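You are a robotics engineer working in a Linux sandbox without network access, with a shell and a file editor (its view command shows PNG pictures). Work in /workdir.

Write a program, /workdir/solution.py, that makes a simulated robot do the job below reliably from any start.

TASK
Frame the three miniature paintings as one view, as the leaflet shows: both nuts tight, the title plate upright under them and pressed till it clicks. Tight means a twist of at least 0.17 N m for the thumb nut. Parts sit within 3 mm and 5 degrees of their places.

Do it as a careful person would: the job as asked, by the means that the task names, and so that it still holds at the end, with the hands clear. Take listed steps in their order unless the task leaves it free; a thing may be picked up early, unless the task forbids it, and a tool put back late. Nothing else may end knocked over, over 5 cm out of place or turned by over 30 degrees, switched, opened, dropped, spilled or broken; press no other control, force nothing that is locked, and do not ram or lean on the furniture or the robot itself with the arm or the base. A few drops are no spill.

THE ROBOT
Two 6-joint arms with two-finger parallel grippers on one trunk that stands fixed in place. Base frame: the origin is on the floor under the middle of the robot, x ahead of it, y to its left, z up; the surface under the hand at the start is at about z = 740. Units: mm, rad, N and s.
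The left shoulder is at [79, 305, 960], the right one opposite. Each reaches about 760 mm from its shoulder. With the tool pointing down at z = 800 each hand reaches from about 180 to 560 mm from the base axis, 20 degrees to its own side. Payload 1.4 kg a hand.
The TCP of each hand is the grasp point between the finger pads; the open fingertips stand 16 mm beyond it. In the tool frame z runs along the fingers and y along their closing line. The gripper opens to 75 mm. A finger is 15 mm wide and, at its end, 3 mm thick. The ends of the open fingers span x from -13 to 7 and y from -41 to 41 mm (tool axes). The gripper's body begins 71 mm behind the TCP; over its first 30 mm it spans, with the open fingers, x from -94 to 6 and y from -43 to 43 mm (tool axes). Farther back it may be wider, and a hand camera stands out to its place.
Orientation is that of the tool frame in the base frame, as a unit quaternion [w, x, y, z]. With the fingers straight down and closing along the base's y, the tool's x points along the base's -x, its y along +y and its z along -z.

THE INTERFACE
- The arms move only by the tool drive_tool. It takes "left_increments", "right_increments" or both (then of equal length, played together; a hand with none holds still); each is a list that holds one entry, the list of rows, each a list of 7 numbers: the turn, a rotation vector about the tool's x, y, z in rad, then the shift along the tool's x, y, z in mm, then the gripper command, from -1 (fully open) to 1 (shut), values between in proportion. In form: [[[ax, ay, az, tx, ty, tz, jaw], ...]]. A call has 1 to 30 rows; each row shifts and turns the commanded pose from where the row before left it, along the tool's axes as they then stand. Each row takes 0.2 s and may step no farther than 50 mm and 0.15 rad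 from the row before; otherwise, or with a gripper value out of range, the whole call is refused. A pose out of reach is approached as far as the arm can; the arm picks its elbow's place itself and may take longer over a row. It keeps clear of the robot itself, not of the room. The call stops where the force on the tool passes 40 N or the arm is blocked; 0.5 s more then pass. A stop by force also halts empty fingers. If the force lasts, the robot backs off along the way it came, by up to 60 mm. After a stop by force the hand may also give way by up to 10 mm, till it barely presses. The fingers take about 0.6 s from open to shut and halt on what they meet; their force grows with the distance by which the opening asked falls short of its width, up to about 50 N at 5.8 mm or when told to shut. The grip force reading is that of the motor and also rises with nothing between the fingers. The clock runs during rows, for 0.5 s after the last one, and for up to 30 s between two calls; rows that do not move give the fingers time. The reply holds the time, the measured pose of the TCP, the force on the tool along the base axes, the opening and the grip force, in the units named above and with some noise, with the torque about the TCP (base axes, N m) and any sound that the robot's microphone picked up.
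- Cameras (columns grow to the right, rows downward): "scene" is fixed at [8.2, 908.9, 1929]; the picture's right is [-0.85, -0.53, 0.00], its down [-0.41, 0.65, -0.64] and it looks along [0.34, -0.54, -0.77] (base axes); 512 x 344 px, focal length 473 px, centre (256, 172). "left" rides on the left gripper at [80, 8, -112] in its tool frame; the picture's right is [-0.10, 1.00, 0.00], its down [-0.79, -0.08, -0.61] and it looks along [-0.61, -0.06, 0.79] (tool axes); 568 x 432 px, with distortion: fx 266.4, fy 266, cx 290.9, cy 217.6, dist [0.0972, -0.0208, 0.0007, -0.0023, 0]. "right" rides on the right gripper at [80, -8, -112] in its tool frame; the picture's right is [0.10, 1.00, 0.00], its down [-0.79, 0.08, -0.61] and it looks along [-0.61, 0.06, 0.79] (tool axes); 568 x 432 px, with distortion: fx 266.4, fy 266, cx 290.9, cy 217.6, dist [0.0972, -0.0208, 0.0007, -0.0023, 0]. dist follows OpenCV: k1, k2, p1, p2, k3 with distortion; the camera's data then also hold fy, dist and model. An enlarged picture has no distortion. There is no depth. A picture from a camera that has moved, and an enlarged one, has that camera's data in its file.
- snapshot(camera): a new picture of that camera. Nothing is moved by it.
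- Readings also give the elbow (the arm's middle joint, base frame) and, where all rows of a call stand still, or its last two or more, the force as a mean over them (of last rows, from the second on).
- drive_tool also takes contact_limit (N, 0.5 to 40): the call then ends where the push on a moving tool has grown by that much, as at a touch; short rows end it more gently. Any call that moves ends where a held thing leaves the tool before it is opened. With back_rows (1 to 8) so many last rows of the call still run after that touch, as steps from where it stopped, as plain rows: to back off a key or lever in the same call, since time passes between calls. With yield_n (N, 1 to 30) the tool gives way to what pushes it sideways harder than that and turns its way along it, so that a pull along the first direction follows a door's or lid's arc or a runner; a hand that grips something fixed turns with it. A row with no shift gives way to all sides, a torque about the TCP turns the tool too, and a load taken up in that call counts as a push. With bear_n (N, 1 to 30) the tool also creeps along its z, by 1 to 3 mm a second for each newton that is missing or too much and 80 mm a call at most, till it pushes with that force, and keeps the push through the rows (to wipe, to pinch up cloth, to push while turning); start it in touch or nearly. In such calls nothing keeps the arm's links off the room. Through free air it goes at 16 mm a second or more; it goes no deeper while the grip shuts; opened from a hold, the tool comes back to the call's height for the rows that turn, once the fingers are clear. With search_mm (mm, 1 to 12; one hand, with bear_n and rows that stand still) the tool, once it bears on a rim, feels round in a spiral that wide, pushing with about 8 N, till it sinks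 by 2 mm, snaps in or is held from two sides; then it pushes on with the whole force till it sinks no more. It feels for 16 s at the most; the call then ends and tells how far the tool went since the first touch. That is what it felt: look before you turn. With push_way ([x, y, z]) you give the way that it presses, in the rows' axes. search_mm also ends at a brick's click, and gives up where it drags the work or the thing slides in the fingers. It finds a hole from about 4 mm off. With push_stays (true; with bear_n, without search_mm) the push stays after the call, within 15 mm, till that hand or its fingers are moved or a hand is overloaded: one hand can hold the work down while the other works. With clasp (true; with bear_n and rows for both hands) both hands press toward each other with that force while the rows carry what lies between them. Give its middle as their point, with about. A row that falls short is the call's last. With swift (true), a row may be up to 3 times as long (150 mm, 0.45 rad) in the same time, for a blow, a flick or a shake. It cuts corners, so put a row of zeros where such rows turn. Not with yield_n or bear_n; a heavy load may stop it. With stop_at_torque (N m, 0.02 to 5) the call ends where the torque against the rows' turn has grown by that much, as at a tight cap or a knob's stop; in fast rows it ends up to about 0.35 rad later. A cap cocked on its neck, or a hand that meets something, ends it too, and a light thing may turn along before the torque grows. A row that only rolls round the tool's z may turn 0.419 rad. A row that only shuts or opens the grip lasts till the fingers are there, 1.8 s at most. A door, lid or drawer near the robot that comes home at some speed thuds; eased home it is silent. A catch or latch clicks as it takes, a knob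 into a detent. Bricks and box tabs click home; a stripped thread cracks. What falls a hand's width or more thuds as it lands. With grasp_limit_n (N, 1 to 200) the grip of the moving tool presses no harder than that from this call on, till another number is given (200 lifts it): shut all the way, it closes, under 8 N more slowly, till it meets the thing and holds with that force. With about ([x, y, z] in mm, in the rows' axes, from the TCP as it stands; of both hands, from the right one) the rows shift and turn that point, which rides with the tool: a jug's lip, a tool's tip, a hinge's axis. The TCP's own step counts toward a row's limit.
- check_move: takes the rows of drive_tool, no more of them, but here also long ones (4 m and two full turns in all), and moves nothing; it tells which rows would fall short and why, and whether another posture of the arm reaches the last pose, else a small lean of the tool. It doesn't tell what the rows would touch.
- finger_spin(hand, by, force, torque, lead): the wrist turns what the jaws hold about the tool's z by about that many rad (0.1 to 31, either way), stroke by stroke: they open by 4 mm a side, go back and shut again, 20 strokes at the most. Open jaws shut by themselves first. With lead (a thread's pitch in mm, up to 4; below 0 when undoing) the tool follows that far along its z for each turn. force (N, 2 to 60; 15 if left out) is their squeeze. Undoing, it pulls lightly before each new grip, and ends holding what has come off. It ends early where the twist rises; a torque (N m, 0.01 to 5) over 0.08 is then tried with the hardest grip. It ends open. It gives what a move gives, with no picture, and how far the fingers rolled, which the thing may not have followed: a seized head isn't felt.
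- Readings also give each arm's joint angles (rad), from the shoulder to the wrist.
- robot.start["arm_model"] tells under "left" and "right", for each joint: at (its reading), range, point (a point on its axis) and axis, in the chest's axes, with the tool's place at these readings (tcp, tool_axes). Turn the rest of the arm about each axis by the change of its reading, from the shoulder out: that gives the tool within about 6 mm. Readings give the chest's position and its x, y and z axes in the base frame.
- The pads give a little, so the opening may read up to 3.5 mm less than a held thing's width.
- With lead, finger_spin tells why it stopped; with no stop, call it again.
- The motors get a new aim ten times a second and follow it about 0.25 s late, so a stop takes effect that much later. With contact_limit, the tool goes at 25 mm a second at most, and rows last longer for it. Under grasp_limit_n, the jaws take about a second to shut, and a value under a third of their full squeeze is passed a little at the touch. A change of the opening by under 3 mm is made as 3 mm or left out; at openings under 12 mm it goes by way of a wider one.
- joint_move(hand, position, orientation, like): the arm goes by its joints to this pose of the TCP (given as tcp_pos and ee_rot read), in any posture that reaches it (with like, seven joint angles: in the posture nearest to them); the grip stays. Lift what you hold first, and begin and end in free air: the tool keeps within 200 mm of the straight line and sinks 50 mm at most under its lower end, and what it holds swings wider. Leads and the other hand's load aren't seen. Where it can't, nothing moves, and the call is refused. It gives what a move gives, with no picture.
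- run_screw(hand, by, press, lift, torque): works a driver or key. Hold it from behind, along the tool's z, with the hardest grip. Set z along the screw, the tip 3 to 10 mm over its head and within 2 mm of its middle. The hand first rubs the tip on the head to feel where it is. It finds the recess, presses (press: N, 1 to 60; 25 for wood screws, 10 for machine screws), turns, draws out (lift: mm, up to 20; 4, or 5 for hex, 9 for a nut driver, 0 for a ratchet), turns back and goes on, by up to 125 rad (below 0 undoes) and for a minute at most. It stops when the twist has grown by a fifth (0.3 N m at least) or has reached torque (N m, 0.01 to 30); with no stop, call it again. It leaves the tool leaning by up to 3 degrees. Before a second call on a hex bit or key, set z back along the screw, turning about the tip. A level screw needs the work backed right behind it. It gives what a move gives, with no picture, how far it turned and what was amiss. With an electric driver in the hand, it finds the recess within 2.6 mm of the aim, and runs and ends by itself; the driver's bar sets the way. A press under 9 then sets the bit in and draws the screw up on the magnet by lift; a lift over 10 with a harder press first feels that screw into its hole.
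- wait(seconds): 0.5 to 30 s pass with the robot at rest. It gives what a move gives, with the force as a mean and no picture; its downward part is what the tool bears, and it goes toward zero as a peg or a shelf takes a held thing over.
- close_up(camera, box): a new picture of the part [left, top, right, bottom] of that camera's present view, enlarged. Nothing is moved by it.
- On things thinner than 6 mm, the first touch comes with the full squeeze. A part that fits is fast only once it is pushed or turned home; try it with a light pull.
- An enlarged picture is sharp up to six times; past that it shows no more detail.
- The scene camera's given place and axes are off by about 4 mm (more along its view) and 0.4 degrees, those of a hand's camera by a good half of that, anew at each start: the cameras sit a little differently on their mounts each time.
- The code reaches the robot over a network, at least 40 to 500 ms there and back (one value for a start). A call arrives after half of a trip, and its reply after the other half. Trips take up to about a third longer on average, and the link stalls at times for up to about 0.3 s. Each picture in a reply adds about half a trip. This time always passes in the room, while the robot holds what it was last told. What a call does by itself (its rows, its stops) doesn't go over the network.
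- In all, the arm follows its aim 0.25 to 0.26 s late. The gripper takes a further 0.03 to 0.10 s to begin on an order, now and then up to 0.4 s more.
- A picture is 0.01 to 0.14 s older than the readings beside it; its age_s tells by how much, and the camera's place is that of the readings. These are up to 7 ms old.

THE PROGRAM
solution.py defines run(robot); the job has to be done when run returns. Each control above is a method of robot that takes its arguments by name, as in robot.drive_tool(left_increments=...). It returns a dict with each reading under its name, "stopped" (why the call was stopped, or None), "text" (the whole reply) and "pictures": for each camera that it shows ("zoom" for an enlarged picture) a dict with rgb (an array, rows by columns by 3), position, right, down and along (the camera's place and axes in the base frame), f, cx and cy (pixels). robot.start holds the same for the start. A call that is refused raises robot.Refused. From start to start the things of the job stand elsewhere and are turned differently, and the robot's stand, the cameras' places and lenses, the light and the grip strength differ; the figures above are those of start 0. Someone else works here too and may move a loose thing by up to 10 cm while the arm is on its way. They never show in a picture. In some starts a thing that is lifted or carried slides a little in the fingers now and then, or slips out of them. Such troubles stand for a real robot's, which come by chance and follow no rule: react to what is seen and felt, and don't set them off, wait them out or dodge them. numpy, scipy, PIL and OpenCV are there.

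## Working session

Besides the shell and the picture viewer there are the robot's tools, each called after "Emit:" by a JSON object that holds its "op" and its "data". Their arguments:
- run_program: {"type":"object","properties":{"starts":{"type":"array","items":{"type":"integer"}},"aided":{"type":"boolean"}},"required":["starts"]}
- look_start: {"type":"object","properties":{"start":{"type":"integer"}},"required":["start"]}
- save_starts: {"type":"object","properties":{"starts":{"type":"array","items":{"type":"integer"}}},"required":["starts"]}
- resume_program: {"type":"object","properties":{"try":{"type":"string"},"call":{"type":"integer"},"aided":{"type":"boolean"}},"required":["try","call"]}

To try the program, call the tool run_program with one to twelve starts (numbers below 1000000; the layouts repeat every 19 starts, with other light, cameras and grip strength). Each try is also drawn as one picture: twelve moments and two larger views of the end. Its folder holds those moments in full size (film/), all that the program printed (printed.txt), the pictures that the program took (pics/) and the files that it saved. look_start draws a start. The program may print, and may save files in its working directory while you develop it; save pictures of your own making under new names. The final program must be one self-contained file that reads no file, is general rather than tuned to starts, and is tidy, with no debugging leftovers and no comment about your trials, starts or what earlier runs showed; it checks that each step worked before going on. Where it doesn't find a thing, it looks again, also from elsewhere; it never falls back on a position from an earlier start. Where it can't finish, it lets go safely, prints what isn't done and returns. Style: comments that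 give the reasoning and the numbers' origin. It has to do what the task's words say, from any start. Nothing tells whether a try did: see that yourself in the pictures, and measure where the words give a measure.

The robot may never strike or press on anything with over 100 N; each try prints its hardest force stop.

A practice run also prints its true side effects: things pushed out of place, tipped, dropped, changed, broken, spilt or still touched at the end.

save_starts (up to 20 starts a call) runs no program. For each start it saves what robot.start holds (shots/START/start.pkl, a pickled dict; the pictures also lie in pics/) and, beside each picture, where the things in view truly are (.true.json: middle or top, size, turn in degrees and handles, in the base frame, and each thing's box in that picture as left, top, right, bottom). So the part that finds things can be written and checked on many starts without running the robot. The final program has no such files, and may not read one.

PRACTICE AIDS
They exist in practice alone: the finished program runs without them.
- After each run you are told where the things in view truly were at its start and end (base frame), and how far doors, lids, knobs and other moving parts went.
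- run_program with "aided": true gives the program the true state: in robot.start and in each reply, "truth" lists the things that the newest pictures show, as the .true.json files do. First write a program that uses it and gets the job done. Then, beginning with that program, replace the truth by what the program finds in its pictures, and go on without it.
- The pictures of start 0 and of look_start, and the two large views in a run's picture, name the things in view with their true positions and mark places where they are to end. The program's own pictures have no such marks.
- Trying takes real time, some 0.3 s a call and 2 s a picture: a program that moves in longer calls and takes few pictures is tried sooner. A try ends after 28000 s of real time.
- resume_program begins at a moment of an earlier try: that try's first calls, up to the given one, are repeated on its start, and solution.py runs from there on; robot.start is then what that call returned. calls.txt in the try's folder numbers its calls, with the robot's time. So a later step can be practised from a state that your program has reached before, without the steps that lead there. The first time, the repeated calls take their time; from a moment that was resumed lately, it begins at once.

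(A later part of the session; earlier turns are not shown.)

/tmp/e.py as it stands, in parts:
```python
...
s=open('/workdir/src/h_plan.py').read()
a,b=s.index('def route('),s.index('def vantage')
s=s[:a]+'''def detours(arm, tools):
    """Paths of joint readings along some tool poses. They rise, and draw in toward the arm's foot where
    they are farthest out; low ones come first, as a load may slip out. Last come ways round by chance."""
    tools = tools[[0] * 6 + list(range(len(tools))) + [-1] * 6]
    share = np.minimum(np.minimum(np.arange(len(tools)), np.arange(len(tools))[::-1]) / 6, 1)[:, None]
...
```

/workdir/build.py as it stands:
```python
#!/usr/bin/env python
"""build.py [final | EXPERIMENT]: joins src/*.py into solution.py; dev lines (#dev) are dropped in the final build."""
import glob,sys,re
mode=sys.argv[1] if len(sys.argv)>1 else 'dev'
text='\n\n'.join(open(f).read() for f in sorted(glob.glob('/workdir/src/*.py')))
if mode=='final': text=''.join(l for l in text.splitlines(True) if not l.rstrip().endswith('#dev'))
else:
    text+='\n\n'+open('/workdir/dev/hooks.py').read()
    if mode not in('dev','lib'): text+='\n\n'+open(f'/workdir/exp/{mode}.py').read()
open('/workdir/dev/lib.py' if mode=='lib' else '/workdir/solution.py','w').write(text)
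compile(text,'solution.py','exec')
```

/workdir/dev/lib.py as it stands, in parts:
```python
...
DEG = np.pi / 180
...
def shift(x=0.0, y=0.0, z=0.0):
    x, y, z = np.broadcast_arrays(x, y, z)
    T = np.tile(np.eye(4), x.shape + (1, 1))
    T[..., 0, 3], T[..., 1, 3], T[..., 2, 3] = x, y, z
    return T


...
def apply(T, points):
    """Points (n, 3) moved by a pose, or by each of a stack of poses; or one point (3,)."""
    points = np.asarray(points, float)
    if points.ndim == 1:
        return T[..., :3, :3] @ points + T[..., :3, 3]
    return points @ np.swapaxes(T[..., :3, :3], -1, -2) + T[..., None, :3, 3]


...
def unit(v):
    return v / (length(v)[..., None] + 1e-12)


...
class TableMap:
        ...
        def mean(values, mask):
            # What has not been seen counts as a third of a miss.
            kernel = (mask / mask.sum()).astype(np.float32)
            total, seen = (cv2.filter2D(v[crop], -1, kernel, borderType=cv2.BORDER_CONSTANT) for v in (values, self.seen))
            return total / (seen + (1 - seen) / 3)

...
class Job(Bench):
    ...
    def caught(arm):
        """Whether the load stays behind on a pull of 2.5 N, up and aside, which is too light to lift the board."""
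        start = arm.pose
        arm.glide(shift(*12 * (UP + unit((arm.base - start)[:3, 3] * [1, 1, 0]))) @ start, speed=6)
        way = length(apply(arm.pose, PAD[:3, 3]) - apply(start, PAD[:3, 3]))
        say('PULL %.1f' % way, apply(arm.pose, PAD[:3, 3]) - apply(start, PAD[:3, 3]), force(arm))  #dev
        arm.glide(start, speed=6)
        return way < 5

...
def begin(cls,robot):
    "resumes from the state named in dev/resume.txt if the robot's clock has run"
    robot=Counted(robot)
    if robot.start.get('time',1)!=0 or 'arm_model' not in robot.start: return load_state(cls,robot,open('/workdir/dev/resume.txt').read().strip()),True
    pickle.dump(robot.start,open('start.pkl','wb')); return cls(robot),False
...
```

Emit:
{"op": "run_program", "data": {"starts": [200,201,202,203,204,205,206,207,208,209,210,211], "aided": true}}

```text
start 200: the program ran to its end; ended at 1312 s after 591 calls; force stops 0; side effects: none; picture: runs/042_start200/film.png
truly, at the start (base frame, mm): miniature painting middle [512.0, 320.0, 748.0], turned 44.0 degrees; miniature painting middle [350.0, -286.0, 748.0], turned 121.0 degrees; miniature painting middle [526.0, 169.0, 748.0], turned -25.0 degrees; marked long frame rail middle [596.0, -545.0, 750.0], turned 162.0 degrees; long frame rail middle [612.0, 55.0, 750.0], turned 92.0 degrees; short frame rail middle [413.0, 440.0, 750.0], turned -62.0 degrees; short frame rail middle [651.0, -308.0, 750.0], turned 69.0 degrees; thumb nut middle [505.0, 438.0, 747.0], turned 81.0 degrees; title plate middle [452.0, -303.0, 755.0], turned -90.0 degrees; plate rest middle [452.0, -303.0, 748.0], turned -90.0 degrees
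truly, at the end (base frame, mm): miniature painting middle [480.0, 25.0, 763.0], turned -91.0 degrees; miniature painting middle [480.0, -50.0, 763.0], turned -91.0 degrees; miniature painting middle [479.0, -126.0, 763.0], turned -90.0 degrees; marked long frame rail middle [426.0, -50.0, 765.0], turned -90.0 degrees; long frame rail middle [534.0, -51.0, 765.0], turned 90.0 degrees; short frame rail middle [481.0, 90.0, 765.0], turned 0.0 degrees; short frame rail middle [479.0, -191.0, 765.0], turned 0.0 degrees; thumb nut middle [479.0, -190.0, 782.0], turned 137.0 degrees; thumb nut middle [481.0, 90.0, 782.0], turned 37.0 degrees; title plate middle [426.0, -50.0, 774.0], turned -91.0 degrees; plate rest middle [447.0, -304.0, 748.0], turned -90.0 degrees
Done.

start 201: the program ran to its end; ended at 1354 s after 599 calls; force stops 0; side effects: none; picture: runs/042_start201/film.png
truly, at the start (base frame, mm): miniature painting middle [410.0, 359.0, 748.0], turned -61.0 degrees; miniature painting middle [580.0, -600.0, 748.0], turned 160.0 degrees; miniature painting middle [330.0, 252.0, 748.0], turned -89.0 degrees; marked long frame rail middle [698.0, -540.0, 750.0], turned -105.0 degrees; long frame rail middle [579.0, 211.0, 750.0], turned -90.0 degrees; short frame rail middle [303.0, 88.0, 750.0], turned 147.0 degrees; short frame rail middle [513.0, -424.0, 750.0], turned 67.0 degrees; thumb nut middle [530.0, 252.0, 747.0], turned -21.0 degrees; thumb nut middle [692.0, 131.0, 747.0], turned -174.0 degrees; title plate middle [336.0, -430.0, 755.0], turned -118.0 degrees; plate rest middle [336.0, -430.0, 748.0], turned -118.0 degrees; backing board middle [480.0, -150.0, 767.0], turned -90.0 degrees
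truly, at the end (base frame, mm): miniature painting middle [480.0, -74.0, 763.0], turned -90.0 degrees; miniature painting middle [480.0, -150.0, 763.0], turned -90.0 degrees; miniature painting middle [479.0, -226.0, 763.0], turned -90.0 degrees; marked long frame rail middle [426.0, -150.0, 765.0], turned 90.0 degrees; long frame rail middle [534.0, -150.0, 765.0], turned -90.0 degrees; short frame rail middle [480.0, -10.0, 765.0], turned 0.0 degrees; short frame rail middle [479.0, -290.0, 765.0], turned 0.0 degrees; thumb nut middle [480.0, -10.0, 782.0], turned 69.0 degrees; thumb nut middle [479.0, -290.0, 782.0], turned 13.0 degrees; title plate middle [426.0, -150.0, 774.0], turned -90.0 degrees; plate rest middle [333.0, -429.0, 748.0], turned -118.0 degrees
Setback: the fingers missed the left nut.
Setback: the fingers came off the left nut.
Setback: the fingers missed the right nut.
Done.

start 202: the program ran to its end; ended at 1260 s after 642 calls; force stops 0; side effects: none; picture: runs/042_start202/film.png
truly, at the start (base frame, mm): miniature painting middle [361.0, 202.0, 748.0], turned 139.0 degrees; miniature painting middle [376.0, -240.0, 748.0], turned -46.0 degrees; miniature painting middle [515.0, 79.0, 748.0], turned 87.0 degrees; marked long frame rail middle [730.0, -525.0, 750.0], turned -121.0 degrees; long frame rail middle [756.0, 267.0, 750.0], turned 113.0 degrees; short frame rail middle [603.0, 245.0, 750.0], turned 163.0 degrees; short frame rail middle [545.0, -405.0, 750.0], turned 88.0 degrees; thumb nut middle [511.0, 331.0, 747.0], turned 50.0 degrees; thumb nut middle [413.0, 345.0, 747.0], turned -32.0 degrees; title plate middle [537.0, -527.0, 755.0], turned -128.0 degrees; backing board middle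 [530.0, -150.0, 767.0], turned -90.0 degrees
truly, at the end (base frame, mm): miniature painting middle [530.0, -75.0, 763.0], turned -90.0 degrees; miniature painting middle [530.0, -150.0, 763.0], turned -90.0 degrees; miniature painting middle [529.0, -227.0, 763.0], turned -90.0 degrees; marked long frame rail middle [476.0, -150.0, 765.0], turned -90.0 degrees; long frame rail middle [584.0, -150.0, 765.0], turned 90.0 degrees; short frame rail middle [530.0, -10.0, 765.0], turned 180.0 degrees; short frame rail middle [529.0, -290.0, 765.0], turned 180.0 degrees; thumb nut middle [530.0, -10.0, 782.0], turned -101.0 degrees; title plate middle [476.0, -150.0, 774.0], turned -90.0 degrees; plate rest middle [533.0, -524.0, 748.0], turned -129.0 degrees
Setback: the marked rail slipped out.
Done.

start 203: the program ran to its end; ended at 1038 s after 538 calls; force stops 0; side effects: none; picture: runs/042_start203/film.png
truly, at the start (base frame, mm): miniature painting middle [487.0, 291.0, 748.0], turned -164.0 degrees; miniature painting middle [280.0, -267.0, 748.0], turned -52.0 degrees; miniature painting middle [229.0, 33.0, 748.0], turned -125.0 degrees; marked long frame rail middle [553.0, -666.0, 750.0], turned -78.0 degrees; long frame rail middle [586.0, 124.0, 750.0], turned -85.0 degrees; short frame rail middle [514.0, 74.0, 750.0], turned -84.0 degrees; short frame rail middle [289.0, -550.0, 750.0], turned -120.0 degrees; thumb nut middle [348.0, -154.0, 747.0], turned 23.0 degrees; thumb nut middle [384.0, 24.0, 747.0], turned -121.0 degrees; title plate middle [427.0, -492.0, 755.0], turned -93.0 degrees; plate rest middle [427.0, -492.0, 748.0], turned -93.0 degrees; backing board middle [480.0, -200.0, 767.0], turned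 -90.0 degrees
truly, at the end (base frame, mm): miniature painting middle [480.0, -124.0, 763.0], turned -90.0 degrees; miniature painting middle [480.0, -200.0, 763.0], turned -90.0 degrees; miniature painting middle [480.0, -276.0, 763.0], turned -90.0 degrees; marked long frame rail middle [426.0, -200.0, 765.0], turned 90.0 degrees; long frame rail middle [534.0, -201.0, 765.0], turned -90.0 degrees; short frame rail middle [480.0, -60.0, 765.0], turned 0.0 degrees; short frame rail middle [479.0, -340.0, 765.0], turned 0.0 degrees; thumb nut middle [479.0, -340.0, 782.0], turned 156.0 degrees; thumb nut middle [480.0, -60.0, 782.0], turned -127.0 degrees; title plate middle [426.0, -200.0, 774.0], turned -90.0 degrees; plate rest middle [426.0, -491.0, 748.0], turned -93.0 degrees
Done.

start 204: the program ran to its end; ended at 1381 s after 682 calls; force stops 0; side effects: none; picture: runs/042_start204/film.png
truly, at the start (base frame, mm): miniature painting middle [567.0, 374.0, 748.0], turned 163.0 degrees; miniature painting middle [517.0, -219.0, 748.0], turned -153.0 degrees; miniature painting middle [380.0, -80.0, 748.0], turned -151.0 degrees; marked long frame rail middle [702.0, -406.0, 750.0], turned 84.0 degrees; long frame rail middle [713.0, 401.0, 750.0], turned 121.0 degrees; short frame rail middle [674.0, 4.0, 750.0], turned 87.0 degrees; short frame rail middle [328.0, -254.0, 750.0], turned 70.0 degrees; thumb nut middle [388.0, 169.0, 747.0], turned -34.0 degrees; thumb nut middle [535.0, 237.0, 747.0], turned 33.0 degrees; title plate middle [488.0, -317.0, 755.0], turned -107.0 degrees; plate rest middle [488.0, -317.0, 748.0], turned -107.0 degrees; backing board middle [530.0, 0.0, 767.0], turned -90.0 degrees
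truly, at the end (base frame, mm): miniature painting middle [530.0, 76.0, 763.0], turned -90.0 degrees; miniature painting middle [530.0, 0.0, 763.0], turned -90.0 degrees; miniature painting middle [530.0, -76.0, 763.0], turned -90.0 degrees; marked long frame rail middle [476.0, 0.0, 765.0], turned -90.0 degrees; long frame rail middle [584.0, 0.0, 765.0], turned 90.0 degrees; short frame rail middle [530.0, 140.0, 765.0], turned 0.0 degrees; short frame rail middle [530.0, -140.0, 765.0], turned 0.0 degrees; thumb nut middle [530.0, -140.0, 782.0], turned 5.0 degrees; thumb nut middle [530.0, 140.0, 782.0], turned -154.0 degrees; title plate middle [476.0, 0.0, 774.0], turned -90.0 degrees; plate rest middle [483.0, -316.0, 748.0], turned -107.0 degrees
Done.

start 205: the program ran to its end; ended at 1428 s after 684 calls; force stops 0; side effects: none; picture: runs/042_start205/film.png
truly, at the start (base frame, mm): miniature painting middle [373.0, 78.0, 748.0], turned -53.0 degrees; miniature painting middle [518.0, -558.0, 748.0], turned -18.0 degrees; miniature painting middle [360.0, 210.0, 748.0], turned 71.0 degrees; marked long frame rail middle [596.0, -537.0, 750.0], turned -90.0 degrees; long frame rail middle [527.0, 268.0, 750.0], turned 90.0 degrees; short frame rail middle [250.0, 11.0, 750.0], turned -136.0 degrees; short frame rail middle [296.0, -461.0, 750.0], turned 146.0 degrees; thumb nut middle [461.0, 32.0, 747.0], turned -99.0 degrees; thumb nut middle [474.0, 211.0, 747.0], turned -16.0 degrees; title plate middle [473.0, -446.0, 755.0], turned -95.0 degrees; plate rest middle [473.0, -446.0, 748.0], turned -95.0 degrees; backing board middle [480.0, -200.0, 767.0], turned -90.0 degrees
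truly, at the end (base frame, mm): miniature painting middle [480.0, -124.0, 763.0], turned -90.0 degrees; miniature painting middle [480.0, -200.0, 763.0], turned -91.0 degrees; miniature painting middle [480.0, -276.0, 763.0], turned -90.0 degrees; marked long frame rail middle [426.0, -200.0, 765.0], turned 90.0 degrees; long frame rail middle [534.0, -200.0, 765.0], turned 90.0 degrees; short frame rail middle [480.0, -60.0, 765.0], turned 0.0 degrees; short frame rail middle [480.0, -340.0, 765.0], turned 180.0 degrees; thumb nut middle [480.0, -340.0, 782.0], turned -163.0 degrees; thumb nut middle [481.0, -60.0, 782.0], turned 36.0 degrees; title plate middle [426.0, -200.0, 774.0], turned -90.0 degrees; plate rest middle [469.0, -446.0, 748.0], turned -95.0 degrees
Setback: the right nut would not go on.
Done.

start 206: the program ran to its end; ended at 1024 s after 560 calls; force stops 0; side effects: none; picture: runs/042_start206/film.png
truly, at the start (base frame, mm): miniature painting middle [358.0, 162.0, 748.0], turned -121.0 degrees; miniature painting middle [382.0, -380.0, 748.0], turned 141.0 degrees; miniature painting middle [282.0, -40.0, 748.0], turned -125.0 degrees; marked long frame rail middle [590.0, -591.0, 750.0], turned -86.0 degrees; long frame rail middle [699.0, 207.0, 750.0], turned -80.0 degrees; short frame rail middle [462.0, 105.0, 750.0], turned -55.0 degrees; short frame rail middle [310.0, -265.0, 750.0], turned -90.0 degrees; thumb nut middle [464.0, 221.0, 747.0], turned -92.0 degrees; thumb nut middle [562.0, 200.0, 747.0], turned 173.0 degrees; title plate middle [482.0, -412.0, 755.0], turned -99.0 degrees; backing board middle [480.0, -150.0, 767.0], turned -90.0 degrees; plate rest middle [482.0, -412.0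, 748.0], turned -99.0 degrees
truly, at the end (base frame, mm): miniature painting middle [480.0, -74.0, 763.0], turned -90.0 degrees; miniature painting middle [480.0, -150.0, 763.0], turned -90.0 degrees; miniature painting middle [480.0, -226.0, 763.0], turned -90.0 degrees; marked long frame rail middle [426.0, -150.0, 765.0], turned 90.0 degrees; long frame rail middle [534.0, -150.0, 765.0], turned -90.0 degrees; short frame rail middle [480.0, -10.0, 765.0], turned 0.0 degrees; short frame rail middle [479.0, -290.0, 765.0], turned 180.0 degrees; thumb nut middle [481.0, -10.0, 782.0], turned -50.0 degrees; thumb nut middle [479.0, -290.0, 782.0], turned 160.0 degrees; title plate middle [426.0, -150.0, 774.0], turned -90.0 degrees; plate rest middle [479.0, -411.0, 748.0], turned -99.0 degrees
Done.

start 207: the program ran to its end; ended at 1385 s after 780 calls; force stops 0; side effects: none; picture: runs/042_start207/film.png
truly, at the start (base frame, mm): miniature painting middle [530.0, 231.0, 748.0], turned 144.0 degrees; miniature painting middle [704.0, -375.0, 748.0], turned -145.0 degrees; miniature painting middle [728.0, 360.0, 748.0], turned 178.0 degrees; marked long frame rail middle [545.0, -342.0, 750.0], turned -101.0 degrees; long frame rail middle [535.0, 457.0, 750.0], turned -92.0 degrees; short frame rail middle [384.0, 240.0, 750.0], turned 27.0 degrees; short frame rail middle [312.0, -275.0, 750.0], turned -82.0 degrees; thumb nut middle [467.0, 328.0, 747.0], turned 87.0 degrees; thumb nut middle [419.0, 402.0, 747.0], turned -41.0 degrees; title plate middle [455.0, -307.0, 755.0], turned -97.0 degrees; backing board middle [480.0, 0.0, 767.0], turned -90.0 degrees; plate rest middle [455.0, -307.0, 748.0], turned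 -97.0 degrees
truly, at the end (base frame, mm): miniature painting middle [480.0, 76.0, 763.0], turned -90.0 degrees; miniature painting middle [480.0, 0.0, 763.0], turned -90.0 degrees; miniature painting middle [479.0, -76.0, 763.0], turned -90.0 degrees; marked long frame rail middle [426.0, 1.0, 765.0], turned -90.0 degrees; long frame rail middle [534.0, 0.0, 765.0], turned 90.0 degrees; short frame rail middle [479.0, -140.0, 765.0], turned 0.0 degrees; thumb nut middle [479.0, -140.0, 782.0], turned 106.0 degrees; title plate middle [426.0, 1.0, 774.0], turned -90.0 degrees; plate rest middle [452.0, -307.0, 748.0], turned -97.0 degrees
Setback: the left rail slipped out.
Setback: the fingers came off the right nut.
Setback: the plate lay too deep in the fingers.
Done.

start 208: the program ran to its end; ended at 1131 s after 564 calls; force stops 0; side effects: none; picture: runs/042_start208/film.png
truly, at the start (base frame, mm): miniature painting middle [464.0, 267.0, 748.0], turned 30.0 degrees; miniature painting middle [306.0, -228.0, 748.0], turned 70.0 degrees; miniature painting middle [661.0, 181.0, 748.0], turned 100.0 degrees; marked long frame rail middle [573.0, -570.0, 750.0], turned -3.0 degrees; long frame rail middle [572.0, 292.0, 750.0], turned -78.0 degrees; short frame rail middle [321.0, 106.0, 750.0], turned -63.0 degrees; short frame rail middle [248.0, -396.0, 750.0], turned -83.0 degrees; thumb nut middle [539.0, 97.0, 747.0], turned 159.0 degrees; thumb nut middle [749.0, 261.0, 747.0], turned 83.0 degrees; title plate middle [529.0, -401.0, 755.0], turned -72.0 degrees; plate rest middle [529.0, -401.0, 748.0], turned -72.0 degrees; backing board middle [480.0, -100.0, 767.0], turned -90.0 degrees
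truly, at the end (base frame, mm): miniature painting middle [480.0, -25.0, 763.0], turned -90.0 degrees; miniature painting middle [480.0, -101.0, 763.0], turned -90.0 degrees; miniature painting middle [479.0, -176.0, 763.0], turned -90.0 degrees; marked long frame rail middle [426.0, -100.0, 765.0], turned 90.0 degrees; long frame rail middle [534.0, -101.0, 765.0], turned -90.0 degrees; short frame rail middle [480.0, 40.0, 765.0], turned 0.0 degrees; short frame rail middle [479.0, -241.0, 765.0], turned 0.0 degrees; thumb nut middle [479.0, -240.0, 782.0], turned -174.0 degrees; thumb nut middle [480.0, 40.0, 782.0], turned 124.0 degrees; title plate middle [426.0, -100.0, 774.0], turned -90.0 degrees; plate rest middle [525.0, -402.0, 748.0], turned -72.0 degrees
Done.

start 209: the program ran to its end; ended at 1431 s after 748 calls; force stops 0; side effects: none; picture: runs/042_start209/film.png
truly, at the start (base frame, mm): miniature painting middle [445.0, 426.0, 748.0], turned -34.0 degrees; miniature painting middle [363.0, -283.0, 748.0], turned 96.0 degrees; miniature painting middle [550.0, 333.0, 748.0], turned 69.0 degrees; marked long frame rail middle [751.0, -395.0, 750.0], turned 118.0 degrees; long frame rail middle [709.0, 356.0, 750.0], turned 92.0 degrees; short frame rail middle [418.0, 218.0, 750.0], turned -27.0 degrees; short frame rail middle [534.0, -269.0, 750.0], turned -13.0 degrees; thumb nut middle [583.0, 247.0, 747.0], turned 166.0 degrees; thumb nut middle [449.0, 526.0, 747.0], turned -96.0 degrees; title plate middle [570.0, -381.0, 755.0], turned -92.0 degrees; plate rest middle [570.0, -381.0, 748.0], turned -92.0 degrees
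truly, at the end (base frame, mm): miniature painting middle [580.0, 76.0, 763.0], turned -90.0 degrees; miniature painting middle [579.0, 0.0, 763.0], turned -90.0 degrees; miniature painting middle [579.0, -77.0, 763.0], turned -90.0 degrees; marked long frame rail middle [526.0, 0.0, 765.0], turned -90.0 degrees; long frame rail middle [633.0, 0.0, 765.0], turned -90.0 degrees; short frame rail middle [580.0, 140.0, 765.0], turned 0.0 degrees; short frame rail middle [579.0, -140.0, 765.0], turned 0.0 degrees; thumb nut middle [579.0, -140.0, 782.0], turned 117.0 degrees; title plate middle [526.0, 0.0, 774.0], turned -90.0 degrees; plate rest middle [543.0, -381.0, 748.0], turned -94.0 degrees
Done.

start 210: the program ran to its end; ended at 1024 s after 548 calls; force stops 0; side effects: none; picture: runs/042_start210/film.png
truly, at the start (base frame, mm): miniature painting middle [496.0, 177.0, 748.0], turned 128.0 degrees; miniature painting middle [329.0, -387.0, 748.0], turned -122.0 degrees; miniature painting middle [286.0, 35.0, 748.0], turned 93.0 degrees; marked long frame rail middle [636.0, -600.0, 750.0], turned 165.0 degrees; long frame rail middle [581.0, 272.0, 750.0], turned 92.0 degrees; short frame rail middle [784.0, 187.0, 750.0], turned 116.0 degrees; short frame rail middle [702.0, -459.0, 750.0], turned -129.0 degrees; thumb nut middle [462.0, 382.0, 747.0], turned -116.0 degrees; thumb nut middle [563.0, 66.0, 747.0], turned -12.0 degrees; title plate middle [511.0, -467.0, 755.0], turned -85.0 degrees; backing board middle [480.0, -150.0, 767.0], turned -90.0 degrees
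truly, at the end (base frame, mm): miniature painting middle [480.0, -74.0, 763.0], turned -90.0 degrees; miniature painting middle [480.0, -150.0, 763.0], turned -90.0 degrees; marked long frame rail middle [427.0, -149.0, 765.0], turned -90.0 degrees; long frame rail middle [534.0, -150.0, 765.0], turned 90.0 degrees; short frame rail middle [481.0, -10.0, 765.0], turned 180.0 degrees; short frame rail middle [480.0, -290.0, 765.0], turned 180.0 degrees; thumb nut middle [481.0, -10.0, 782.0], turned -89.0 degrees; thumb nut middle [480.0, -290.0, 782.0], turned 39.0 degrees; title plate middle [427.0, -149.0, 774.0], turned -90.0 degrees; plate rest middle [508.0, -467.0, 748.0], turned -86.0 degrees
Done.

start 211: the program ran to its end; ended at 1484 s after 733 calls; force stops 0; side effects: none; picture: runs/042_start211/film.png
truly, at the start (base frame, mm): miniature painting middle [481.0, 230.0, 748.0], turned 11.0 degrees; miniature painting middle [700.0, -247.0, 748.0], turned 114.0 degrees; miniature painting middle [320.0, 52.0, 748.0], turned -130.0 degrees; marked long frame rail middle [762.0, -480.0, 750.0], turned -93.0 degrees; long frame rail middle [734.0, 266.0, 750.0], turned -42.0 degrees; short frame rail middle [560.0, 195.0, 750.0], turned -100.0 degrees; short frame rail middle [446.0, -357.0, 750.0], turned 2.0 degrees; thumb nut middle [583.0, 369.0, 747.0], turned -173.0 degrees; thumb nut middle [576.0, 322.0, 747.0], turned 32.0 degrees; title plate middle [355.0, -464.0, 755.0], turned -67.0 degrees; backing board middle [530.0, -100.0, 767.0], turned -90.0 degrees; plate rest middle [355.0, -464.0, 748.0], turned -67.0 degrees
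truly, at the end (base frame, mm): miniature painting middle [530.0, -24.0, 763.0], turned -90.0 degrees; miniature painting middle [530.0, -101.0, 763.0], turned -90.0 degrees; miniature painting middle [529.0, -177.0, 763.0], turned -90.0 degrees; marked long frame rail middle [475.0, -100.0, 765.0], turned 90.0 degrees; long frame rail middle [583.0, -100.0, 765.0], turned -90.0 degrees; short frame rail middle [530.0, 40.0, 765.0], turned 0.0 degrees; short frame rail middle [529.0, -241.0, 765.0], turned 0.0 degrees; thumb nut middle [530.0, 40.0, 782.0], turned -173.0 degrees; thumb nut middle [529.0, -240.0, 782.0], turned -25.0 degrees; title plate middle [475.0, -100.0, 774.0], turned -91.0 degrees; plate rest middle [353.0, -463.0, 748.0], turned -68.0 degrees
Setback: the fingers missed the blue painting.
Setback: the right nut would not go on.
Done.
```

```bash
cd /workdir; for d in runs/042_*; do echo "== $d"; grep -B4 "PULL" $d/log.txt | grep "PULL\|heights" | cut -c1-120 | paste - - | awk '{$1=$1};1' | cut -c1-170; done; grep -h "turns" runs/042_*/log.txt | cut -c1-60 | tr '\n' ';'; echo; grep -h tighten runs/042_*/log.txt | cut -c1-110
```

```text
== runs/042_start200
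1196 #350 heights 2.8 [2.75] TRUE [0. 0. 6.2] yaw 63.0 tilt 0 1204 #351 PULL 3.9 [-0.82 -2.56 2.85] [ 9.8 -4.1 -4.9]
== runs/042_start201
1114 #331 heights 0.6 [0.6] TRUE [0. 0. 6.2] yaw 95.0 tilt 0 1117 #332 PULL 3.2 [-0.91 -2.37 1.87] [11.3 -9.7 -3.8]
== runs/042_start202
1186 #375 heights -0.1 [-0.12] TRUE [0. 0. 6.2] yaw -75.0 tilt 0 1193 #376 PULL 13.6 [-1.93 -4.07 12.88] [ 7.9 -7.5 0.2]
== runs/042_start203
1020 #335 heights 1.3 [1.29] TRUE [ 0. -1. 6.2] yaw -101.0 tilt 0 1025 #336 PULL 4.6 [ 0.98 -3.3 3.12] [ 4. 2.5 -2.4]
== runs/042_start204
1433 #409 heights 2.1 [2.28] TRUE [ 0. -1. 6.2] yaw -135.0 tilt 0 1439 #410 PULL 3.3 [-0.96 -2.82 1.52] [-5.6 1.8 -1.6]
1872 #490 heights 7.2 [7.23] TRUE [-4. 0. 13.2] yaw 29.0 tilt 1 1877 #491 PULL 16.0 [ 4.38 -13.88 6.63] [ 3.2 0.9 -0.1]
1983 #517 heights 7.0 [7.02] TRUE [-4. -1. 13.2] yaw 29.0 tilt 0 1988 #518 PULL 16.6 [ 5.37 -14.69 5.53] [ 8.6 1.1 -0.2]
== runs/042_start205
1003 #308 heights -0.3 [-0.28] TRUE [ 0. -1. 6.2] yaw 64.0 tilt 0 1007 #309 PULL 4.4 [-1.29 -2.03 3.63] [ 5.1 -5.7 -4.5]
== runs/042_start206
1059 #331 heights 1.1 [1.16] TRUE [-1. 0. 6.2] yaw -27.0 tilt 0 1064 #332 PULL 4.6 [-1.38 -3.23 2.97] [ 6. -4.2 -1.7]
== runs/042_start207
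1065 #354 heights 0.2 [0.19] TRUE [0. 0. 6.2] yaw 112.0 tilt 0 1068 #355 PULL 11.8 [-2.01 -6.92 9.39] [ 1.9 -0.7 -0.7]
== runs/042_start208
1109 #344 heights -0.3 [-0.2] TRUE [0. 0. 6.2] yaw 147.0 tilt 0 1112 #345 PULL 12.8 [-6.02 -7.93 8.12] [ 1.8 -1.7 -0.5]
== runs/042_start209
1178 #385 heights 0.2 [0.18] TRUE [0. 1. 6.2] yaw -53.0 tilt 0 1182 #386 PULL 16.4 [-3.15 -6.84 14.62] [ 7.2 -3.3 -0.7]
2103 #569 heights 7.1 [7.13] TRUE [-3. -2. 13.2] yaw 138.0 tilt 0 2107 #570 PULL 14.9 [ 3.36 -12.7 7.06] [3.4 0.3 0. ]
== runs/042_start210
1021 #337 heights 1.3 [1.29] TRUE [0. 0. 6.2] yaw -63.0 tilt 0 1026 #338 PULL 3.8 [-1.78 -2.38 2.45] [ 5.2 -4.6 -3.6]
== runs/042_start211
1073 #350 heights 0.0 [0.03] TRUE [0. 1. 6.2] yaw -153.0 tilt 0 1078 #351 PULL 4.0 [-0.57 -3.48 1.82] [ 5.2 -4.3 -3.8]
1551 #401 turns 6.074886035448113 [([481.0, 90.0, 782.0], 37;2157 #527 turns 6.018668963636084 [([479.0, -190.0, 782.0], ;1575 #425 turns 6.0670945353290255 [([480.0, -10.0, 782.0], ;2134 #540 turns 6.051146981106275 [([480.0, -10.0, 782.0], 6;1729 #486 turns 6.057380887616031 [([530.0, -10.0, 782.0], -;2171 #586 turns 6.036666720222074 [([529.0, -290.0, 782.0], ;1256 #383 turns 6.035961967629795 [([480.0, -60.0, 782.0], -;1722 #471 turns 6.049886910827537 [([479.0, -340.0, 782.0], ;1740 #460 turns 6.067232966671252 [([530.0, 140.0, 782.0], -;2482 #612 turns 6.0523093368289285 [([529.0, -140.0, 782.0],;1441 #400 turns 6.00868380859277 [([481.0, -60.0, 782.0], 35;2643 #624 turns 6.04876787566368 [([479.0, -340.0, 782.0], -;1383 #394 turns 6.017254074454662 [([480.0, -10.0, 782.0], -;1837 #497 turns 6.044361642259246 [([481.0, -10.0, 782.0], -;1418 #418 turns 6.052199052117037 [([480.0, 140.0, 782.0], 9;2195 #609 turns 6.106048864771331 [([479.0, -140.0, 782.0], ;1514 #415 turns 6.069000230369502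 [([480.0, 40.0, 782.0], 12;1990 #503 turns 6.019179848182548 [([479.0, -240.0, 782.0], ;1788 #496 turns 6.0509998956014535 [([580.0, 140.0, 782.0], ;2577 #671 turns 6.067771409278207 [([579.0, -140.0, 782.0], ;1324 #412 turns 6.054338424241632 [([481.0, -10.0, 782.0], -;1711 #489 turns 6.048368114771621 [([481.0, -10.0, 782.0], -;1470 #440 turns 6.039131315507359 [([530.0, 40.0, 782.0], -1;2536 #665 turns 6.055214641586934 [([530.0, 39.0, 782.0], -1;
1551 #401 tighten [0.   0.19 0.34 0.33 0.33 0.37 0.4 ] 22.2
2157 #527 tighten [0.   0.21 0.32 0.38 0.45] 22.6
1517 #407 tighten [0.   0.17 0.19 0.19] 22.5
1575 #425 tighten [0.   0.16 0.26 0.28 0.3  0.27 0.24 0.21 0.26 0.32 0.44] 22.2
2134 #540 tighten [0.   0.31 0.39 0.39 0.45] 22.6
1729 #486 tighten [0.   0.23 0.2  0.25 0.34 0.31 0.47] 22.3
2171 #586 tighten [0.   0.28 0.29 0.34 0.37 0.45] 22.1
1256 #383 tighten [0.   0.2  0.27 0.28 0.32 0.36 0.37 0.41] 22.1
1722 #471 tighten [0.   0.21 0.29 0.32 0.31 0.35 0.39 0.44] 22.1
1740 #460 tighten [0.   0.26 0.26 0.29 0.41] 22.1
2482 #612 tighten [0.   0.17 0.31 0.29 0.34 0.34 0.41] 22.1
1132 #347 tighten [0.   0.09 0.1  0.11 0.11] 22.7
1441 #400 tighten [0.   0.18 0.21 0.3  0.32 0.34 0.36 0.46] 22.1
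2643 #624 tighten [0.   0.23 0.31 0.37 0.38 0.39 0.43] 22.7
1383 #394 tighten [0.   0.2  0.26 0.27 0.33 0.43] 22.8
1837 #497 tighten [0.   0.2  0.26 0.25 0.27 0.26 0.32 0.36 0.41] 22.1
1418 #418 tighten [0.   0.25 0.33 0.45] 22.1
2059 #562 tighten [0.   0.16 0.2  0.29 0.22 0.31 0.37 0.35 0.37 0.31 0.31 0.26 0.29] 22.8
2096 #575 tighten [0.   0.24 0.4  0.34 0.32 0.28 0.24 0.25 0.19] 22.4
2122 #585 tighten [0.   0.2  0.23 0.22 0.04] 0.0
2195 #609 tighten [0.   0.28 0.48] 22.4
1514 #415 tighten [0.   0.23 0.31 0.35 0.35 0.41] 22.3
1990 #503 tighten [0.   0.28 0.37 0.35 0.38 0.36 0.3  0.26 0.27 0.34 0.4  0.45] 22.3
1788 #496 tighten [0.   0.32 0.36 0.38 0.38 0.48] 22.0
2577 #671 tighten [0.   0.22 0.25 0.26 0.28 0.3  0.44] 22.2
1261 #394 tighten [0.   0.19 0.28] 22.1
1304 #406 tighten [0.   0.16 0.27 0.28 0.35 0.3  0.21 0.2 ] 22.3
1324 #412 tighten [0.   0.42] 22.1
1711 #489 tighten [0.   0.22 0.25 0.24 0.32 0.34 0.39 0.42] 22.1
1470 #440 tighten [0.   0.16 0.21 0.18 0.29 0.37 0.42] 22.2
2536 #665 tighten [0.   0.19 0.26 0.28 0.33 0.37 0.47] 22.2
```

```bash
cd /workdir; for r in 205 211; do echo "== $r"; awk '/===== right nut/{p=1} /SETBACK/{if(p)exit} p' runs/042_start$r/log.txt | grep "PLAN\|gripped\|felt\|held\|to goal\|level\|swayed" | cut -c1-130 | head -60; done
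```

```text
== 205
1460 #406 PLAN right nut ('right', True, '1.4', '[-0.9 -1.6 19.8 | 180.0 -5.0 60.0]', '[140.0 0.0 40.8 | 0.0 0.0 -36.0]')
1491 #414 gripped right nut 22.3 [-0.76 -0.75 -1.19]
1496 #416 held 0.74 101 0 [1.6 0.9 1.7 | 2.0 -1.2 -0.0]
1505 #418 held 0.74 97 0 [1.5 0.7 1.3 | 1.9 -1.0 0.0]
1508 #419 to goal [-4.7 -1.0 20.0 | -0.5 0.0 0.3]
1516 #422 held 0.76 103 0 [1.4 0.6 1.2 | 1.8 -0.9 -0.0]
1519 #423 to goal [-2.8 1.2 9.9 | -0.1 0.4 -0.1]
1535 #427 held 0.73 96 0 [1.5 0.7 1.5 | 1.9 -1.0 -0.0]
1537 #428 to goal [-0.8 2.3 10.6 | 0.4 -0.2 -0.2]
1544 #430 held 0.74 101 0 [1.4 0.5 1.1 | 1.7 -0.9 -0.0]
1547 #431 to goal [-3.0 1.1 9.7 | 0.3 -0.0 -0.2]
1557 #433 level 0.8 [-0.25  0.33  8.68] [-1.5  0.1  4.6]
1577 #434 swayed [0.99 1.1  8.88] [ 0.2 -0.2  2.4]
1580 #435 felt 8.9 0 TRUE [-3.   2.  13.2] yaw -136.0 tilt 1
1596 #439 level 0.8 [-1.1   0.31  9.35] [-1.2 -0.3  5.8]
1618 #440 swayed [0.47 1.69 8.91] [-0.2  0.9  2.6]
1622 #441 felt 8.9 1 TRUE [-4.   3.  13.2] yaw -137.0 tilt 1
1641 #445 level 0.8 [1.37 0.62 9.55] [-0.2  0.6  3.8]
1664 #446 swayed [1.45 0.65 8.74] [0.  0.  3.5]
1667 #447 felt 8.7 2 TRUE [-2.   0.  13.2] yaw -137.0 tilt 1
1673 #449 held 0.76 103 0 [1.6 0.9 1.5 | 2.2 -1.1 0.0]
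1677 #450 to goal [-0.7 1.2 9.8 | 0.8 -0.1 -0.2]
1685 #452 held 0.76 105 0 [1.2 0.2 0.6 | 1.3 -0.7 -0.0]
1688 #453 to goal [-3.0 -0.4 9.0 | -0.8 0.8 -0.2]
1695 #455 held 0.78 99 0 [1.2 0.1 0.4 | 1.3 -0.6 -0.1]
1698 #456 to goal [-1.7 1.2 10.0 | -0.2 0.5 -0.4]
1705 #458 held 0.73 102 0 [1.5 0.8 1.4 | 2.0 -1.1 0.0]
1707 #459 to goal [-1.2 1.4 10.6 | 0.5 0.1 0.1]
1724 #463 level 0.8 [-0.24  0.06  9.02] [-0.5  0.4  6.1]
1747 #464 swayed [1.   1.45 9.1 ] [0.2 0.  4.1]
1750 #465 felt 9.1 3 TRUE [-2.   3.  13.2] yaw -137.0 tilt 1
1767 #469 level 0.8 [-0.83  0.17  9.68] [-0.9 -0.5  4.7]
1790 #470 swayed [0.07 1.46 9.51] [-0.4  0.9  3.7]
1794 #471 felt 9.5 4 TRUE [-6.   2.  13.2] yaw -137.0 tilt 1
1812 #475 level 0.8 [0.48 1.01 8.98] [0.3 0.7 5. ]
1833 #476 swayed [0.64 2.47 9.  ] [ 1.4 -0.3  4.5]
1836 #477 felt 9.0 5 TRUE [-1.   2.  13.2] yaw -137.0 tilt 2
1841 #479 held 0.74 95 0 [1.4 0.5 0.9 | 1.7 -0.9 -0.1]
1845 #480 to goal [-0.6 1.8 9.2 | 0.0 0.4 0.2]
1857 #483 held 0.76 100 0 [1.5 0.7 1.3 | 1.9 -1.0 -0.0]
1861 #484 to goal [-0.3 1.0 9.7 | 0.2 -0.1 -0.0]
1873 #486 level 0.8 [ 0.59 -0.27  8.93] [0.3 0.1 4.4]
1894 #487 swayed [0.57 0.57 8.89] [1.3 0.2 4.3]
1898 #488 felt 8.9 6 TRUE [-4.   4.  13.2] yaw -138.0 tilt 2
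1915 #492 level 0.8 [-1.   -0.45  9.05] [-1.9  1.2  5.6]
1937 #493 swayed [-0.12  0.82  9.04] [-0.5 -0.3  3.4]
1940 #494 felt 9.0 7 TRUE [-6.   0.  13.2] yaw -138.0 tilt 2
1956 #498 level 0.8 [-0.8   0.9   9.52] [0.  0.7 6. ]
1977 #499 swayed [0.85 1.68 9.24] [-1.1 -0.1  3.7]
1981 #500 felt 9.2 8 TRUE [-2.   4.  13.2] yaw -138.0 tilt 1
1986 #502 held 0.75 95 0 [1.3 0.2 0.6 | 1.5 -0.8 -0.1]
1988 #503 to goal [-2.0 0.8 9.1 | -0.2 0.4 -0.0]
1996 #505 held 0.75 100 0 [1.5 0.7 1.3 | 2.1 -1.0 -0.0]
1999 #506 to goal [-1.4 1.4 9.7 | 0.5 0.1 0.1]
2012 #509 held 0.75 101 0 [1.6 0.9 1.6 | 2.3 -1.2 0.0]
2015 #510 to goal [-2.3 1.4 10.1 | 0.4 -0.0 0.1]
2025 #512 held 0.75 102 0 [1.6 0.8 1.4 | 2.1 -1.1 -0.0]
2028 #513 to goal [-2.3 0.2 9.9 | -0.1 0.1 0.0]
2057 #518 level 0.8 [0.58 0.28 9.8 ] [0.8 1.3 5.6]
2076 #519 swayed [1.28 0.81 9.2 ] [-1.   0.1  3.5]
== 211
1487 #446 PLAN right nut ('left', False, '4.0', '[-0.0 -2.5 21.0 | -180.0 20.0 -90.0]', '[-150.0 -165.0 0.1 | 0.0 0.0 -120.0]')
1506 #453 gripped right nut 22.8 [-0.74 -1.06 -0.47]
1511 #455 held 0.78 134 0 [0.1 0.5 -1.3 | 0.7 -0.5 0.1]
1538 #461 PLAN right nut ('right', True, '1.1', '[1.0 -0.3 19.5 | 180.0 0.0 165.0]', '[140.0 0.0 40.8 | 0.0 0.0 -135.0]')
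1565 #470 gripped right nut 22.2 [ 0.22 -0.19  0.43]
1571 #472 held 0.78 103 0 [-2.7 1.1 2.1 | 0.2 1.3 0.0]
1582 #474 held 0.77 100 0 [-2.5 1.0 1.7 | 0.2 1.0 -0.0]
1584 #475 to goal [2.5 1.4 15.4 | 0.7 -1.6 0.1]
1594 #478 held 0.75 100 0 [-2.7 1.1 2.0 | 0.4 1.2 0.1]
1596 #479 to goal [-0.1 0.8 10.3 | 0.0 0.0 0.0]
1601 #480 level 0.8 [ 1.69 -0.51  7.79] [-3.6 -0.7  3.1]
1619 #481 swayed [1.26 0.68 7.99] [-0.1 -0.1  3.4]
1621 #482 felt 8.0 0 TRUE [-2.  -2.  13.2] yaw -106.0 tilt 1
1631 #485 level 0.8 [-0.13 -0.53  7.86] [3.  1.3 3.7]
1649 #486 swayed [1.06 0.85 7.95] [-3.   0.   3.9]
1652 #487 felt 8.0 1 TRUE [-5.  -1.  13.2] yaw -106.0 tilt 1
1663 #490 level 0.8 [-0.23  0.07  8.45] [0.1 0.2 2.9]
1683 #491 swayed [0.6  0.87 7.76] [2.3 0.2 3.7]
1686 #492 felt 7.8 2 TRUE [-4.  -4.  13.2] yaw -106.0 tilt 2
1690 #494 held 0.75 99 0 [-2.6 1.1 1.8 | 0.3 1.0 -0.0]
1693 #495 to goal [4.3 1.9 9.9 | 0.4 0.4 0.0]
1702 #498 held 0.76 102 0 [-2.0 1.0 1.1 | 0.2 0.5 0.0]
1704 #499 to goal [2.6 0.1 8.9 | -0.0 -0.5 0.1]
1715 #502 held 0.75 101 0 [-2.5 1.1 1.6 | 0.3 1.0 0.0]
1717 #503 to goal [0.1 -0.3 10.6 | 0.0 0.4 0.0]
1727 #505 level 0.8 [-0.37  0.13  8.25] [-0.8  0.2  1.4]
1749 #506 swayed [0.05 0.3  7.48] [2.5 1.1 3.4]
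1751 #507 felt 7.5 3 TRUE [-3.  -1.  13.2] yaw -106.0 tilt 1
1762 #510 level 0.8 [0.61 0.83 8.36] [4.8 0.7 1.7]
1782 #511 swayed [-0.3   1.01  7.93] [0.7 0.1 2.6]
1784 #512 felt 7.9 4 TRUE [-5.  -4.  13.2] yaw -106.0 tilt 1
1795 #515 level 0.8 [-0.65  0.43  8.18] [5.7 2.6 2.3]
1816 #516 swayed [-0.17  1.68  7.97] [ 0.7 -0.5  3.9]
1819 #517 felt 8.0 5 TRUE [-3.  -3.  13.2] yaw -106.0 tilt 1
1824 #519 held 0.75 101 0 [-2.4 1.1 1.3 | 0.3 0.8 0.0]
1827 #520 to goal [4.3 2.6 8.4 | 0.6 0.2 0.1]
1841 #524 held 0.76 101 0 [-2.0 1.0 0.8 | 0.2 0.4 0.0]
1844 #525 to goal [1.1 -0.4 8.6 | -0.2 -0.7 -0.0]
1859 #529 held 0.76 103 0 [-2.8 1.2 1.6 | 0.3 1.1 0.0]
1862 #530 to goal [1.4 -1.5 10.9 | 0.1 0.7 0.2]
1871 #533 held 0.75 97 0 [-2.9 1.2 1.6 | 0.3 1.1 -0.0]
1873 #534 to goal [1.2 -0.3 9.1 | -0.2 -0.2 0.1]
1880 #536 level 0.8 [ 1.08 -0.28  7.57] [-1.2 -0.2  2.5]
1900 #537 swayed [1.   0.35 7.82] [ 0.3 -0.2  2.7]
1903 #538 felt 7.8 6 TRUE [-3.   0.  13.2] yaw -106.0 tilt 1
1919 #542 level 0.8 [-0.48 -1.23  8.54] [0.  1.1 2.9]
1938 #543 swayed [-0.63  0.73  7.88] [0.6 0.5 3.7]
1940 #544 felt 7.9 7 TRUE [-4.  -4.  13.2] yaw -106.0 tilt 1
1954 #548 level 0.8 [-0.64 -0.69  7.98] [-1.6  0.1  3.5]
1973 #549 swayed [0.14 0.39 7.88] [-2.7 -0.7  3.7]
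1976 #550 felt 7.9 8 TRUE [-1.  -2.  13.2] yaw -106.0 tilt 1
1980 #552 held 0.76 100 0 [-2.8 1.2 1.4 | 0.4 1.1 -0.0]
1982 #553 to goal [0.1 2.6 9.6 | 0.4 0.1 -0.1]
1987 #555 held 0.76 100 0 [-2.8 1.2 1.3 | 0.3 1.0 -0.0]
1989 #556 to goal [0.7 0.2 9.9 | 0.2 0.1 -0.1]
1998 #559 level 0.8 [ 0.21 -1.01  7.88] [1.4 0.8 4.5]
2018 #560 swayed [0.71 1.07 8.18] [2.6 1.1 2.4]
2021 #561 felt 8.2 9 TRUE [-7.  -2.  13.2] yaw -105.0 tilt 1
2036 #565 level 0.8 [-0.28  1.91  8.11] [1.9 0.9 5.1]
2055 #566 swayed [0.14 2.03 7.63] [ 1.3 -0.4  3.4]
```

```bash
cd /workdir; export OMP_NUM_THREADS=1 OPENBLAS_NUM_THREADS=1; sed -i 's/return way < 5/return way < 8/' src/j_job.py; cat > /tmp/u4.py <<'E'
import sys; sys.path.insert(0,'/workdir/dev')
from lib import *
import glob,re
def T_of(s):
    v=np.array(s.replace('|',' ').split(),float); T=shift(*v[:3]); T[:3,:3]=Rotation.from_euler('xyz',v[3:]*DEG).as_matrix(); return T
G={}
for f in sorted(glob.glob('runs/03[5-9]*/log.txt')+glob.glob('runs/04*/log.txt')):
    if '041_start113' in f: L=open(f).read().split('\n')[:600]
    else: L=open(f).read().split('\n')
    name=''
    for i,l in enumerate(L):
        if '=====' in l: name=l.split('=====')[1].strip()
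        if 'nut' not in name: continue
        if ' PLAN ' in l and 'True' in l:
            g,to=re.findall(r"'\[(.*?)\]'",l); tool=T_of(to)@T_of(g); key=(f[5:-8],name,i); hand=-8 if "'right'" in l else 8
            ray=apply(tool,(80,hand,-112))-apply(T_of(to),(0,0,10))
        if ' held ' in l and '[' in l: held=np.array(l.split('[')[1].split('|')[0].split(),float)
        if ' swayed ' in l: sw=np.array(l.split('[')[1].split(']')[0].split(),float)
        if ' felt ' in l and 'TRUE' in l:
            t=np.array(l.split('[')[1].split(']')[0].split(),float); felt=float(l.split('felt')[1].split()[0])
            if 12.5<t[2]<13.5: G.setdefault(key,[]).append((felt,*(t[:2]-sw[:2]),*(ray[:2]/ray[2]),held[2]))
R=np.array([np.r_[np.mean(v,0),len(v)] for v in G.values()])
for k,r in zip(G,R): print(k[0],k[1],r.round(1),'along %.1f across %.1f'%(r[1:3]@unit(r[3:5]),np.cross(unit(r[3:5]),r[1:3])))
w=np.sqrt(np.minimum(R[:,6],3))
A=np.vstack([np.c_[R[:,0]*R[:,3],R[:,3],np.ones(len(R)),0*w],np.c_[R[:,0]*R[:,4],R[:,4],0*w,np.ones(len(R))]]); b=np.r_[R[:,1],R[:,2]]; W=np.r_[w,w]
c=np.linalg.lstsq(A*W[:,None],b*W,rcond=None)[0]; print(c,'neutral',-c[1]/c[0],'rms',b.std(),(b-A@c).std())
print('felt vs held z',np.polyfit(R[:,5],R[:,0],1),np.corrcoef(R[:,5],R[:,0])[0,1])
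E
./build.py lib; ./py /tmp/u4.py 2>&1 | grep -v Warn
```

```text
Traceback (most recent call last):
  File "/tmp/u4.py", line 17, in <module>
    if ' held ' in l and '[' in l: held=np.array(l.split('[')[1].split('|')[0].split(),float)
                                        ~~~~~~~~^^^^^^^^^^^^^^^^^^^^^^^^^^^^^^^^^^^^^^^^^^^^^
ValueError: could not convert string to float: "'stopped"
```

```bash
cd /workdir; export OMP_NUM_THREADS=1 OPENBLAS_NUM_THREADS=1; sed -i "s/if ' held ' in l and '\[' in l/if re.search(r'#\\\\d+ held ',l) and '[' in l/" /tmp/u4.py; ./py /tmp/u4.py 2>&1 | grep -v "Warn\|for k,r"
```

```text
035_start40 right nut [ 8.7 -3.2 -3.2  0.5  0.4  2.3  8. ] along -4.5 across -0.7
035_start45 left nut [ 4.8 -3.3  2.6  1.8  1.5 -2.9  2. ] along -1.0 across 4.1
035_start45 right nut [ 5.8 -2.1  2.9  2.4  0.1 -1.6  2. ] along -1.9 across 3.0
035_start46 right nut [ 7.9 -1.6  0.1  0.6  0.5  1.7  5. ] along -1.1 across 1.1
035_start48 right nut [ 7.1 -2.1  0.3  0.4  0.5 -1.6  1. ] along -1.2 across 1.7
035_start58 right nut [ 5.6 -0.7  1.6  2.4  0.4 -1.2  2. ] along -0.4 across 1.7
035_start61 right nut [ 7.4 -1.   1.   1.1  0.3  0.6  2. ] along -0.7 across 1.2
035_start64 left nut [ 6.2 -2.6 -1.6  1.8  1.5 -2.8  1. ] along -3.0 across 0.4
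035_start70 right nut [ 8.7 -2.4 -1.3  0.5  0.3 -1.8  3. ] along -2.7 across 0.1
036_start45 right nut [ 5.2 -3.5  1.4  2.4  0.1 -1.1  2. ] along -3.4 across 1.6
036_start59 right nut [ 3.4  2.9  0.7  0.5  0.4 -2.6  2. ] along 2.8 across -1.1
036_start62 left nut [ 6.2 -1.6  1.4  3.1 -3.1 -0.5  5. ] along -2.1 across -0.1
036_start76 right nut [ 6.2 -1.7  2.4  1.9 -0.3  0.1  1. ] along -2.0 across 2.2
036_start76 right nut [ 7.6 -1.8  3.5  1.9 -0.3 -0.7  2. ] along -2.3 across 3.2
036_start77 left nut [ 7.5 -2.9  1.9  0.9 -0.4 -1.9  2. ] along -3.4 across 0.7
036_start78 right nut [ 5.1  2.7 -0.3  0.5  0.4 -0.8  1. ] along 2.0 across -1.8
036_start86 right nut [ 7.2 -2.6  0.2  0.4  0.5  1.7  5. ] along -1.6 across 2.1
036_start89 left nut [7.4 1.6 0.9 0.4 0.7 1.8 2. ] along 1.6 across -0.9
037_start109 left nut [ 7.3 -0.7  1.2  1.3 -0.4 -3.8  5. ] along -1.0 across 0.9
040_start111 left nut [ 7.4 -1.8  1.4  0.8 -0.8 -0.1  2. ] along -2.3 across -0.4
040_start114 left nut [ 5.7 -1.5  0.3  1.2 -1.  -1.   1. ] along -1.3 across -0.7
040_start116 right nut [ 5.8  2.4 -1.4  0.5  0.4  0.2  1. ] along 1.2 across -2.6
040_start117 right nut [ 7.9 -0.9  2.2  0.5  0.2  1.8  7. ] along 0.1 across 2.4
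040_start118 right nut [ 5.3  2.1 -0.7  0.6  0.3  0.4  1. ] along 1.6 across -1.5
040_start88 left nut [ 5.8 -1.9  2.2  0.8 -1.7  0.   2. ] along -2.8 across -0.8
040_start88 right nut [ 7.2 -1.4 -3.4  0.6  0.3  0.5  3. ] along -2.9 across -2.2
040_start91 right nut [ 7.8 -2.3  1.1  1.3  0.4  0.2  2. ] along -1.9 across 1.7
041_start113 right nut [ 8.2 -4.4 -1.4  0.3  0.3  2.3  6. ] along -4.1 across 2.1
041_start135 right nut [ 8.2 -3.1 -2.2  0.5  0.4  0.2  3. ] along -3.8 across 0.1
041_start141 left nut [ 8.  -3.   0.9  0.9 -0.2  1.5  5. ] along -3.1 across 0.3
041_start141 right nut [ 8.  -3.5 -3.5  0.6  0.5  1.2  6. ] along -4.9 across -0.4
041_start145 right nut [ 7.1 -4.  -2.6  0.6  0.3 -0.2  7. ] along -4.8 across -0.3
041_start145 right nut [ 5.  -3.8 -0.2  2.3  0.6 -2.4  2. ] along -3.7 across 0.8
041_start156 right nut [ 6.2 -2.4 -2.1  1.1  0.3 -0.3  3. ] along -2.9 across -1.3
042_start200 left nut [ 8.5 -2.8  0.7  0.6 -0.1  0.1  2. ] along -2.9 across 0.1
042_start200 right nut [ 7.8 -2.8 -1.6  0.4  0.5  2.6  3. ] along -3.1 across 1.0
042_start204 left nut [ 9.  -2.8  0.4  0.9 -0.1  2.1  5. ] along -2.8 across 0.1
042_start204 right nut [ 5.6 -3.9 -1.5  1.6  1.1 -1.2  3. ] along -4.1 across 0.9
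042_start205 right nut [ 9.1 -4.1  1.   0.5  0.3  1.3 12. ] along -3.0 across 2.9
042_start207 left nut [ 7.6 -3.4  1.5  0.6 -0.1  1.1  1. ] along -3.5 across 1.1
042_start208 left nut [ 6.  -1.9  2.4  3.4 -2.8 -1.7  1. ] along -3.0 across 0.7
042_start209 left nut [ 6.5 -2.1  1.4  1.2 -1.  -0.9  1. ] along -2.5 across -0.3
042_start209 right nut [ 6.1 -0.7 -1.5  1.9 -0.3 -0.1  3. ] along -0.5 across -1.6
042_start211 right nut [ 7.9 -4.  -2.9  0.5  0.4  1.6 12. ] along -5.0 across -0.1
[-0.61  3.13 -1.23  0.01] neutral 5.129443866942928 rms 2.087189126144067 1.6562999688317828
felt vs held z [0.5  6.95] 0.6080204513448925
```

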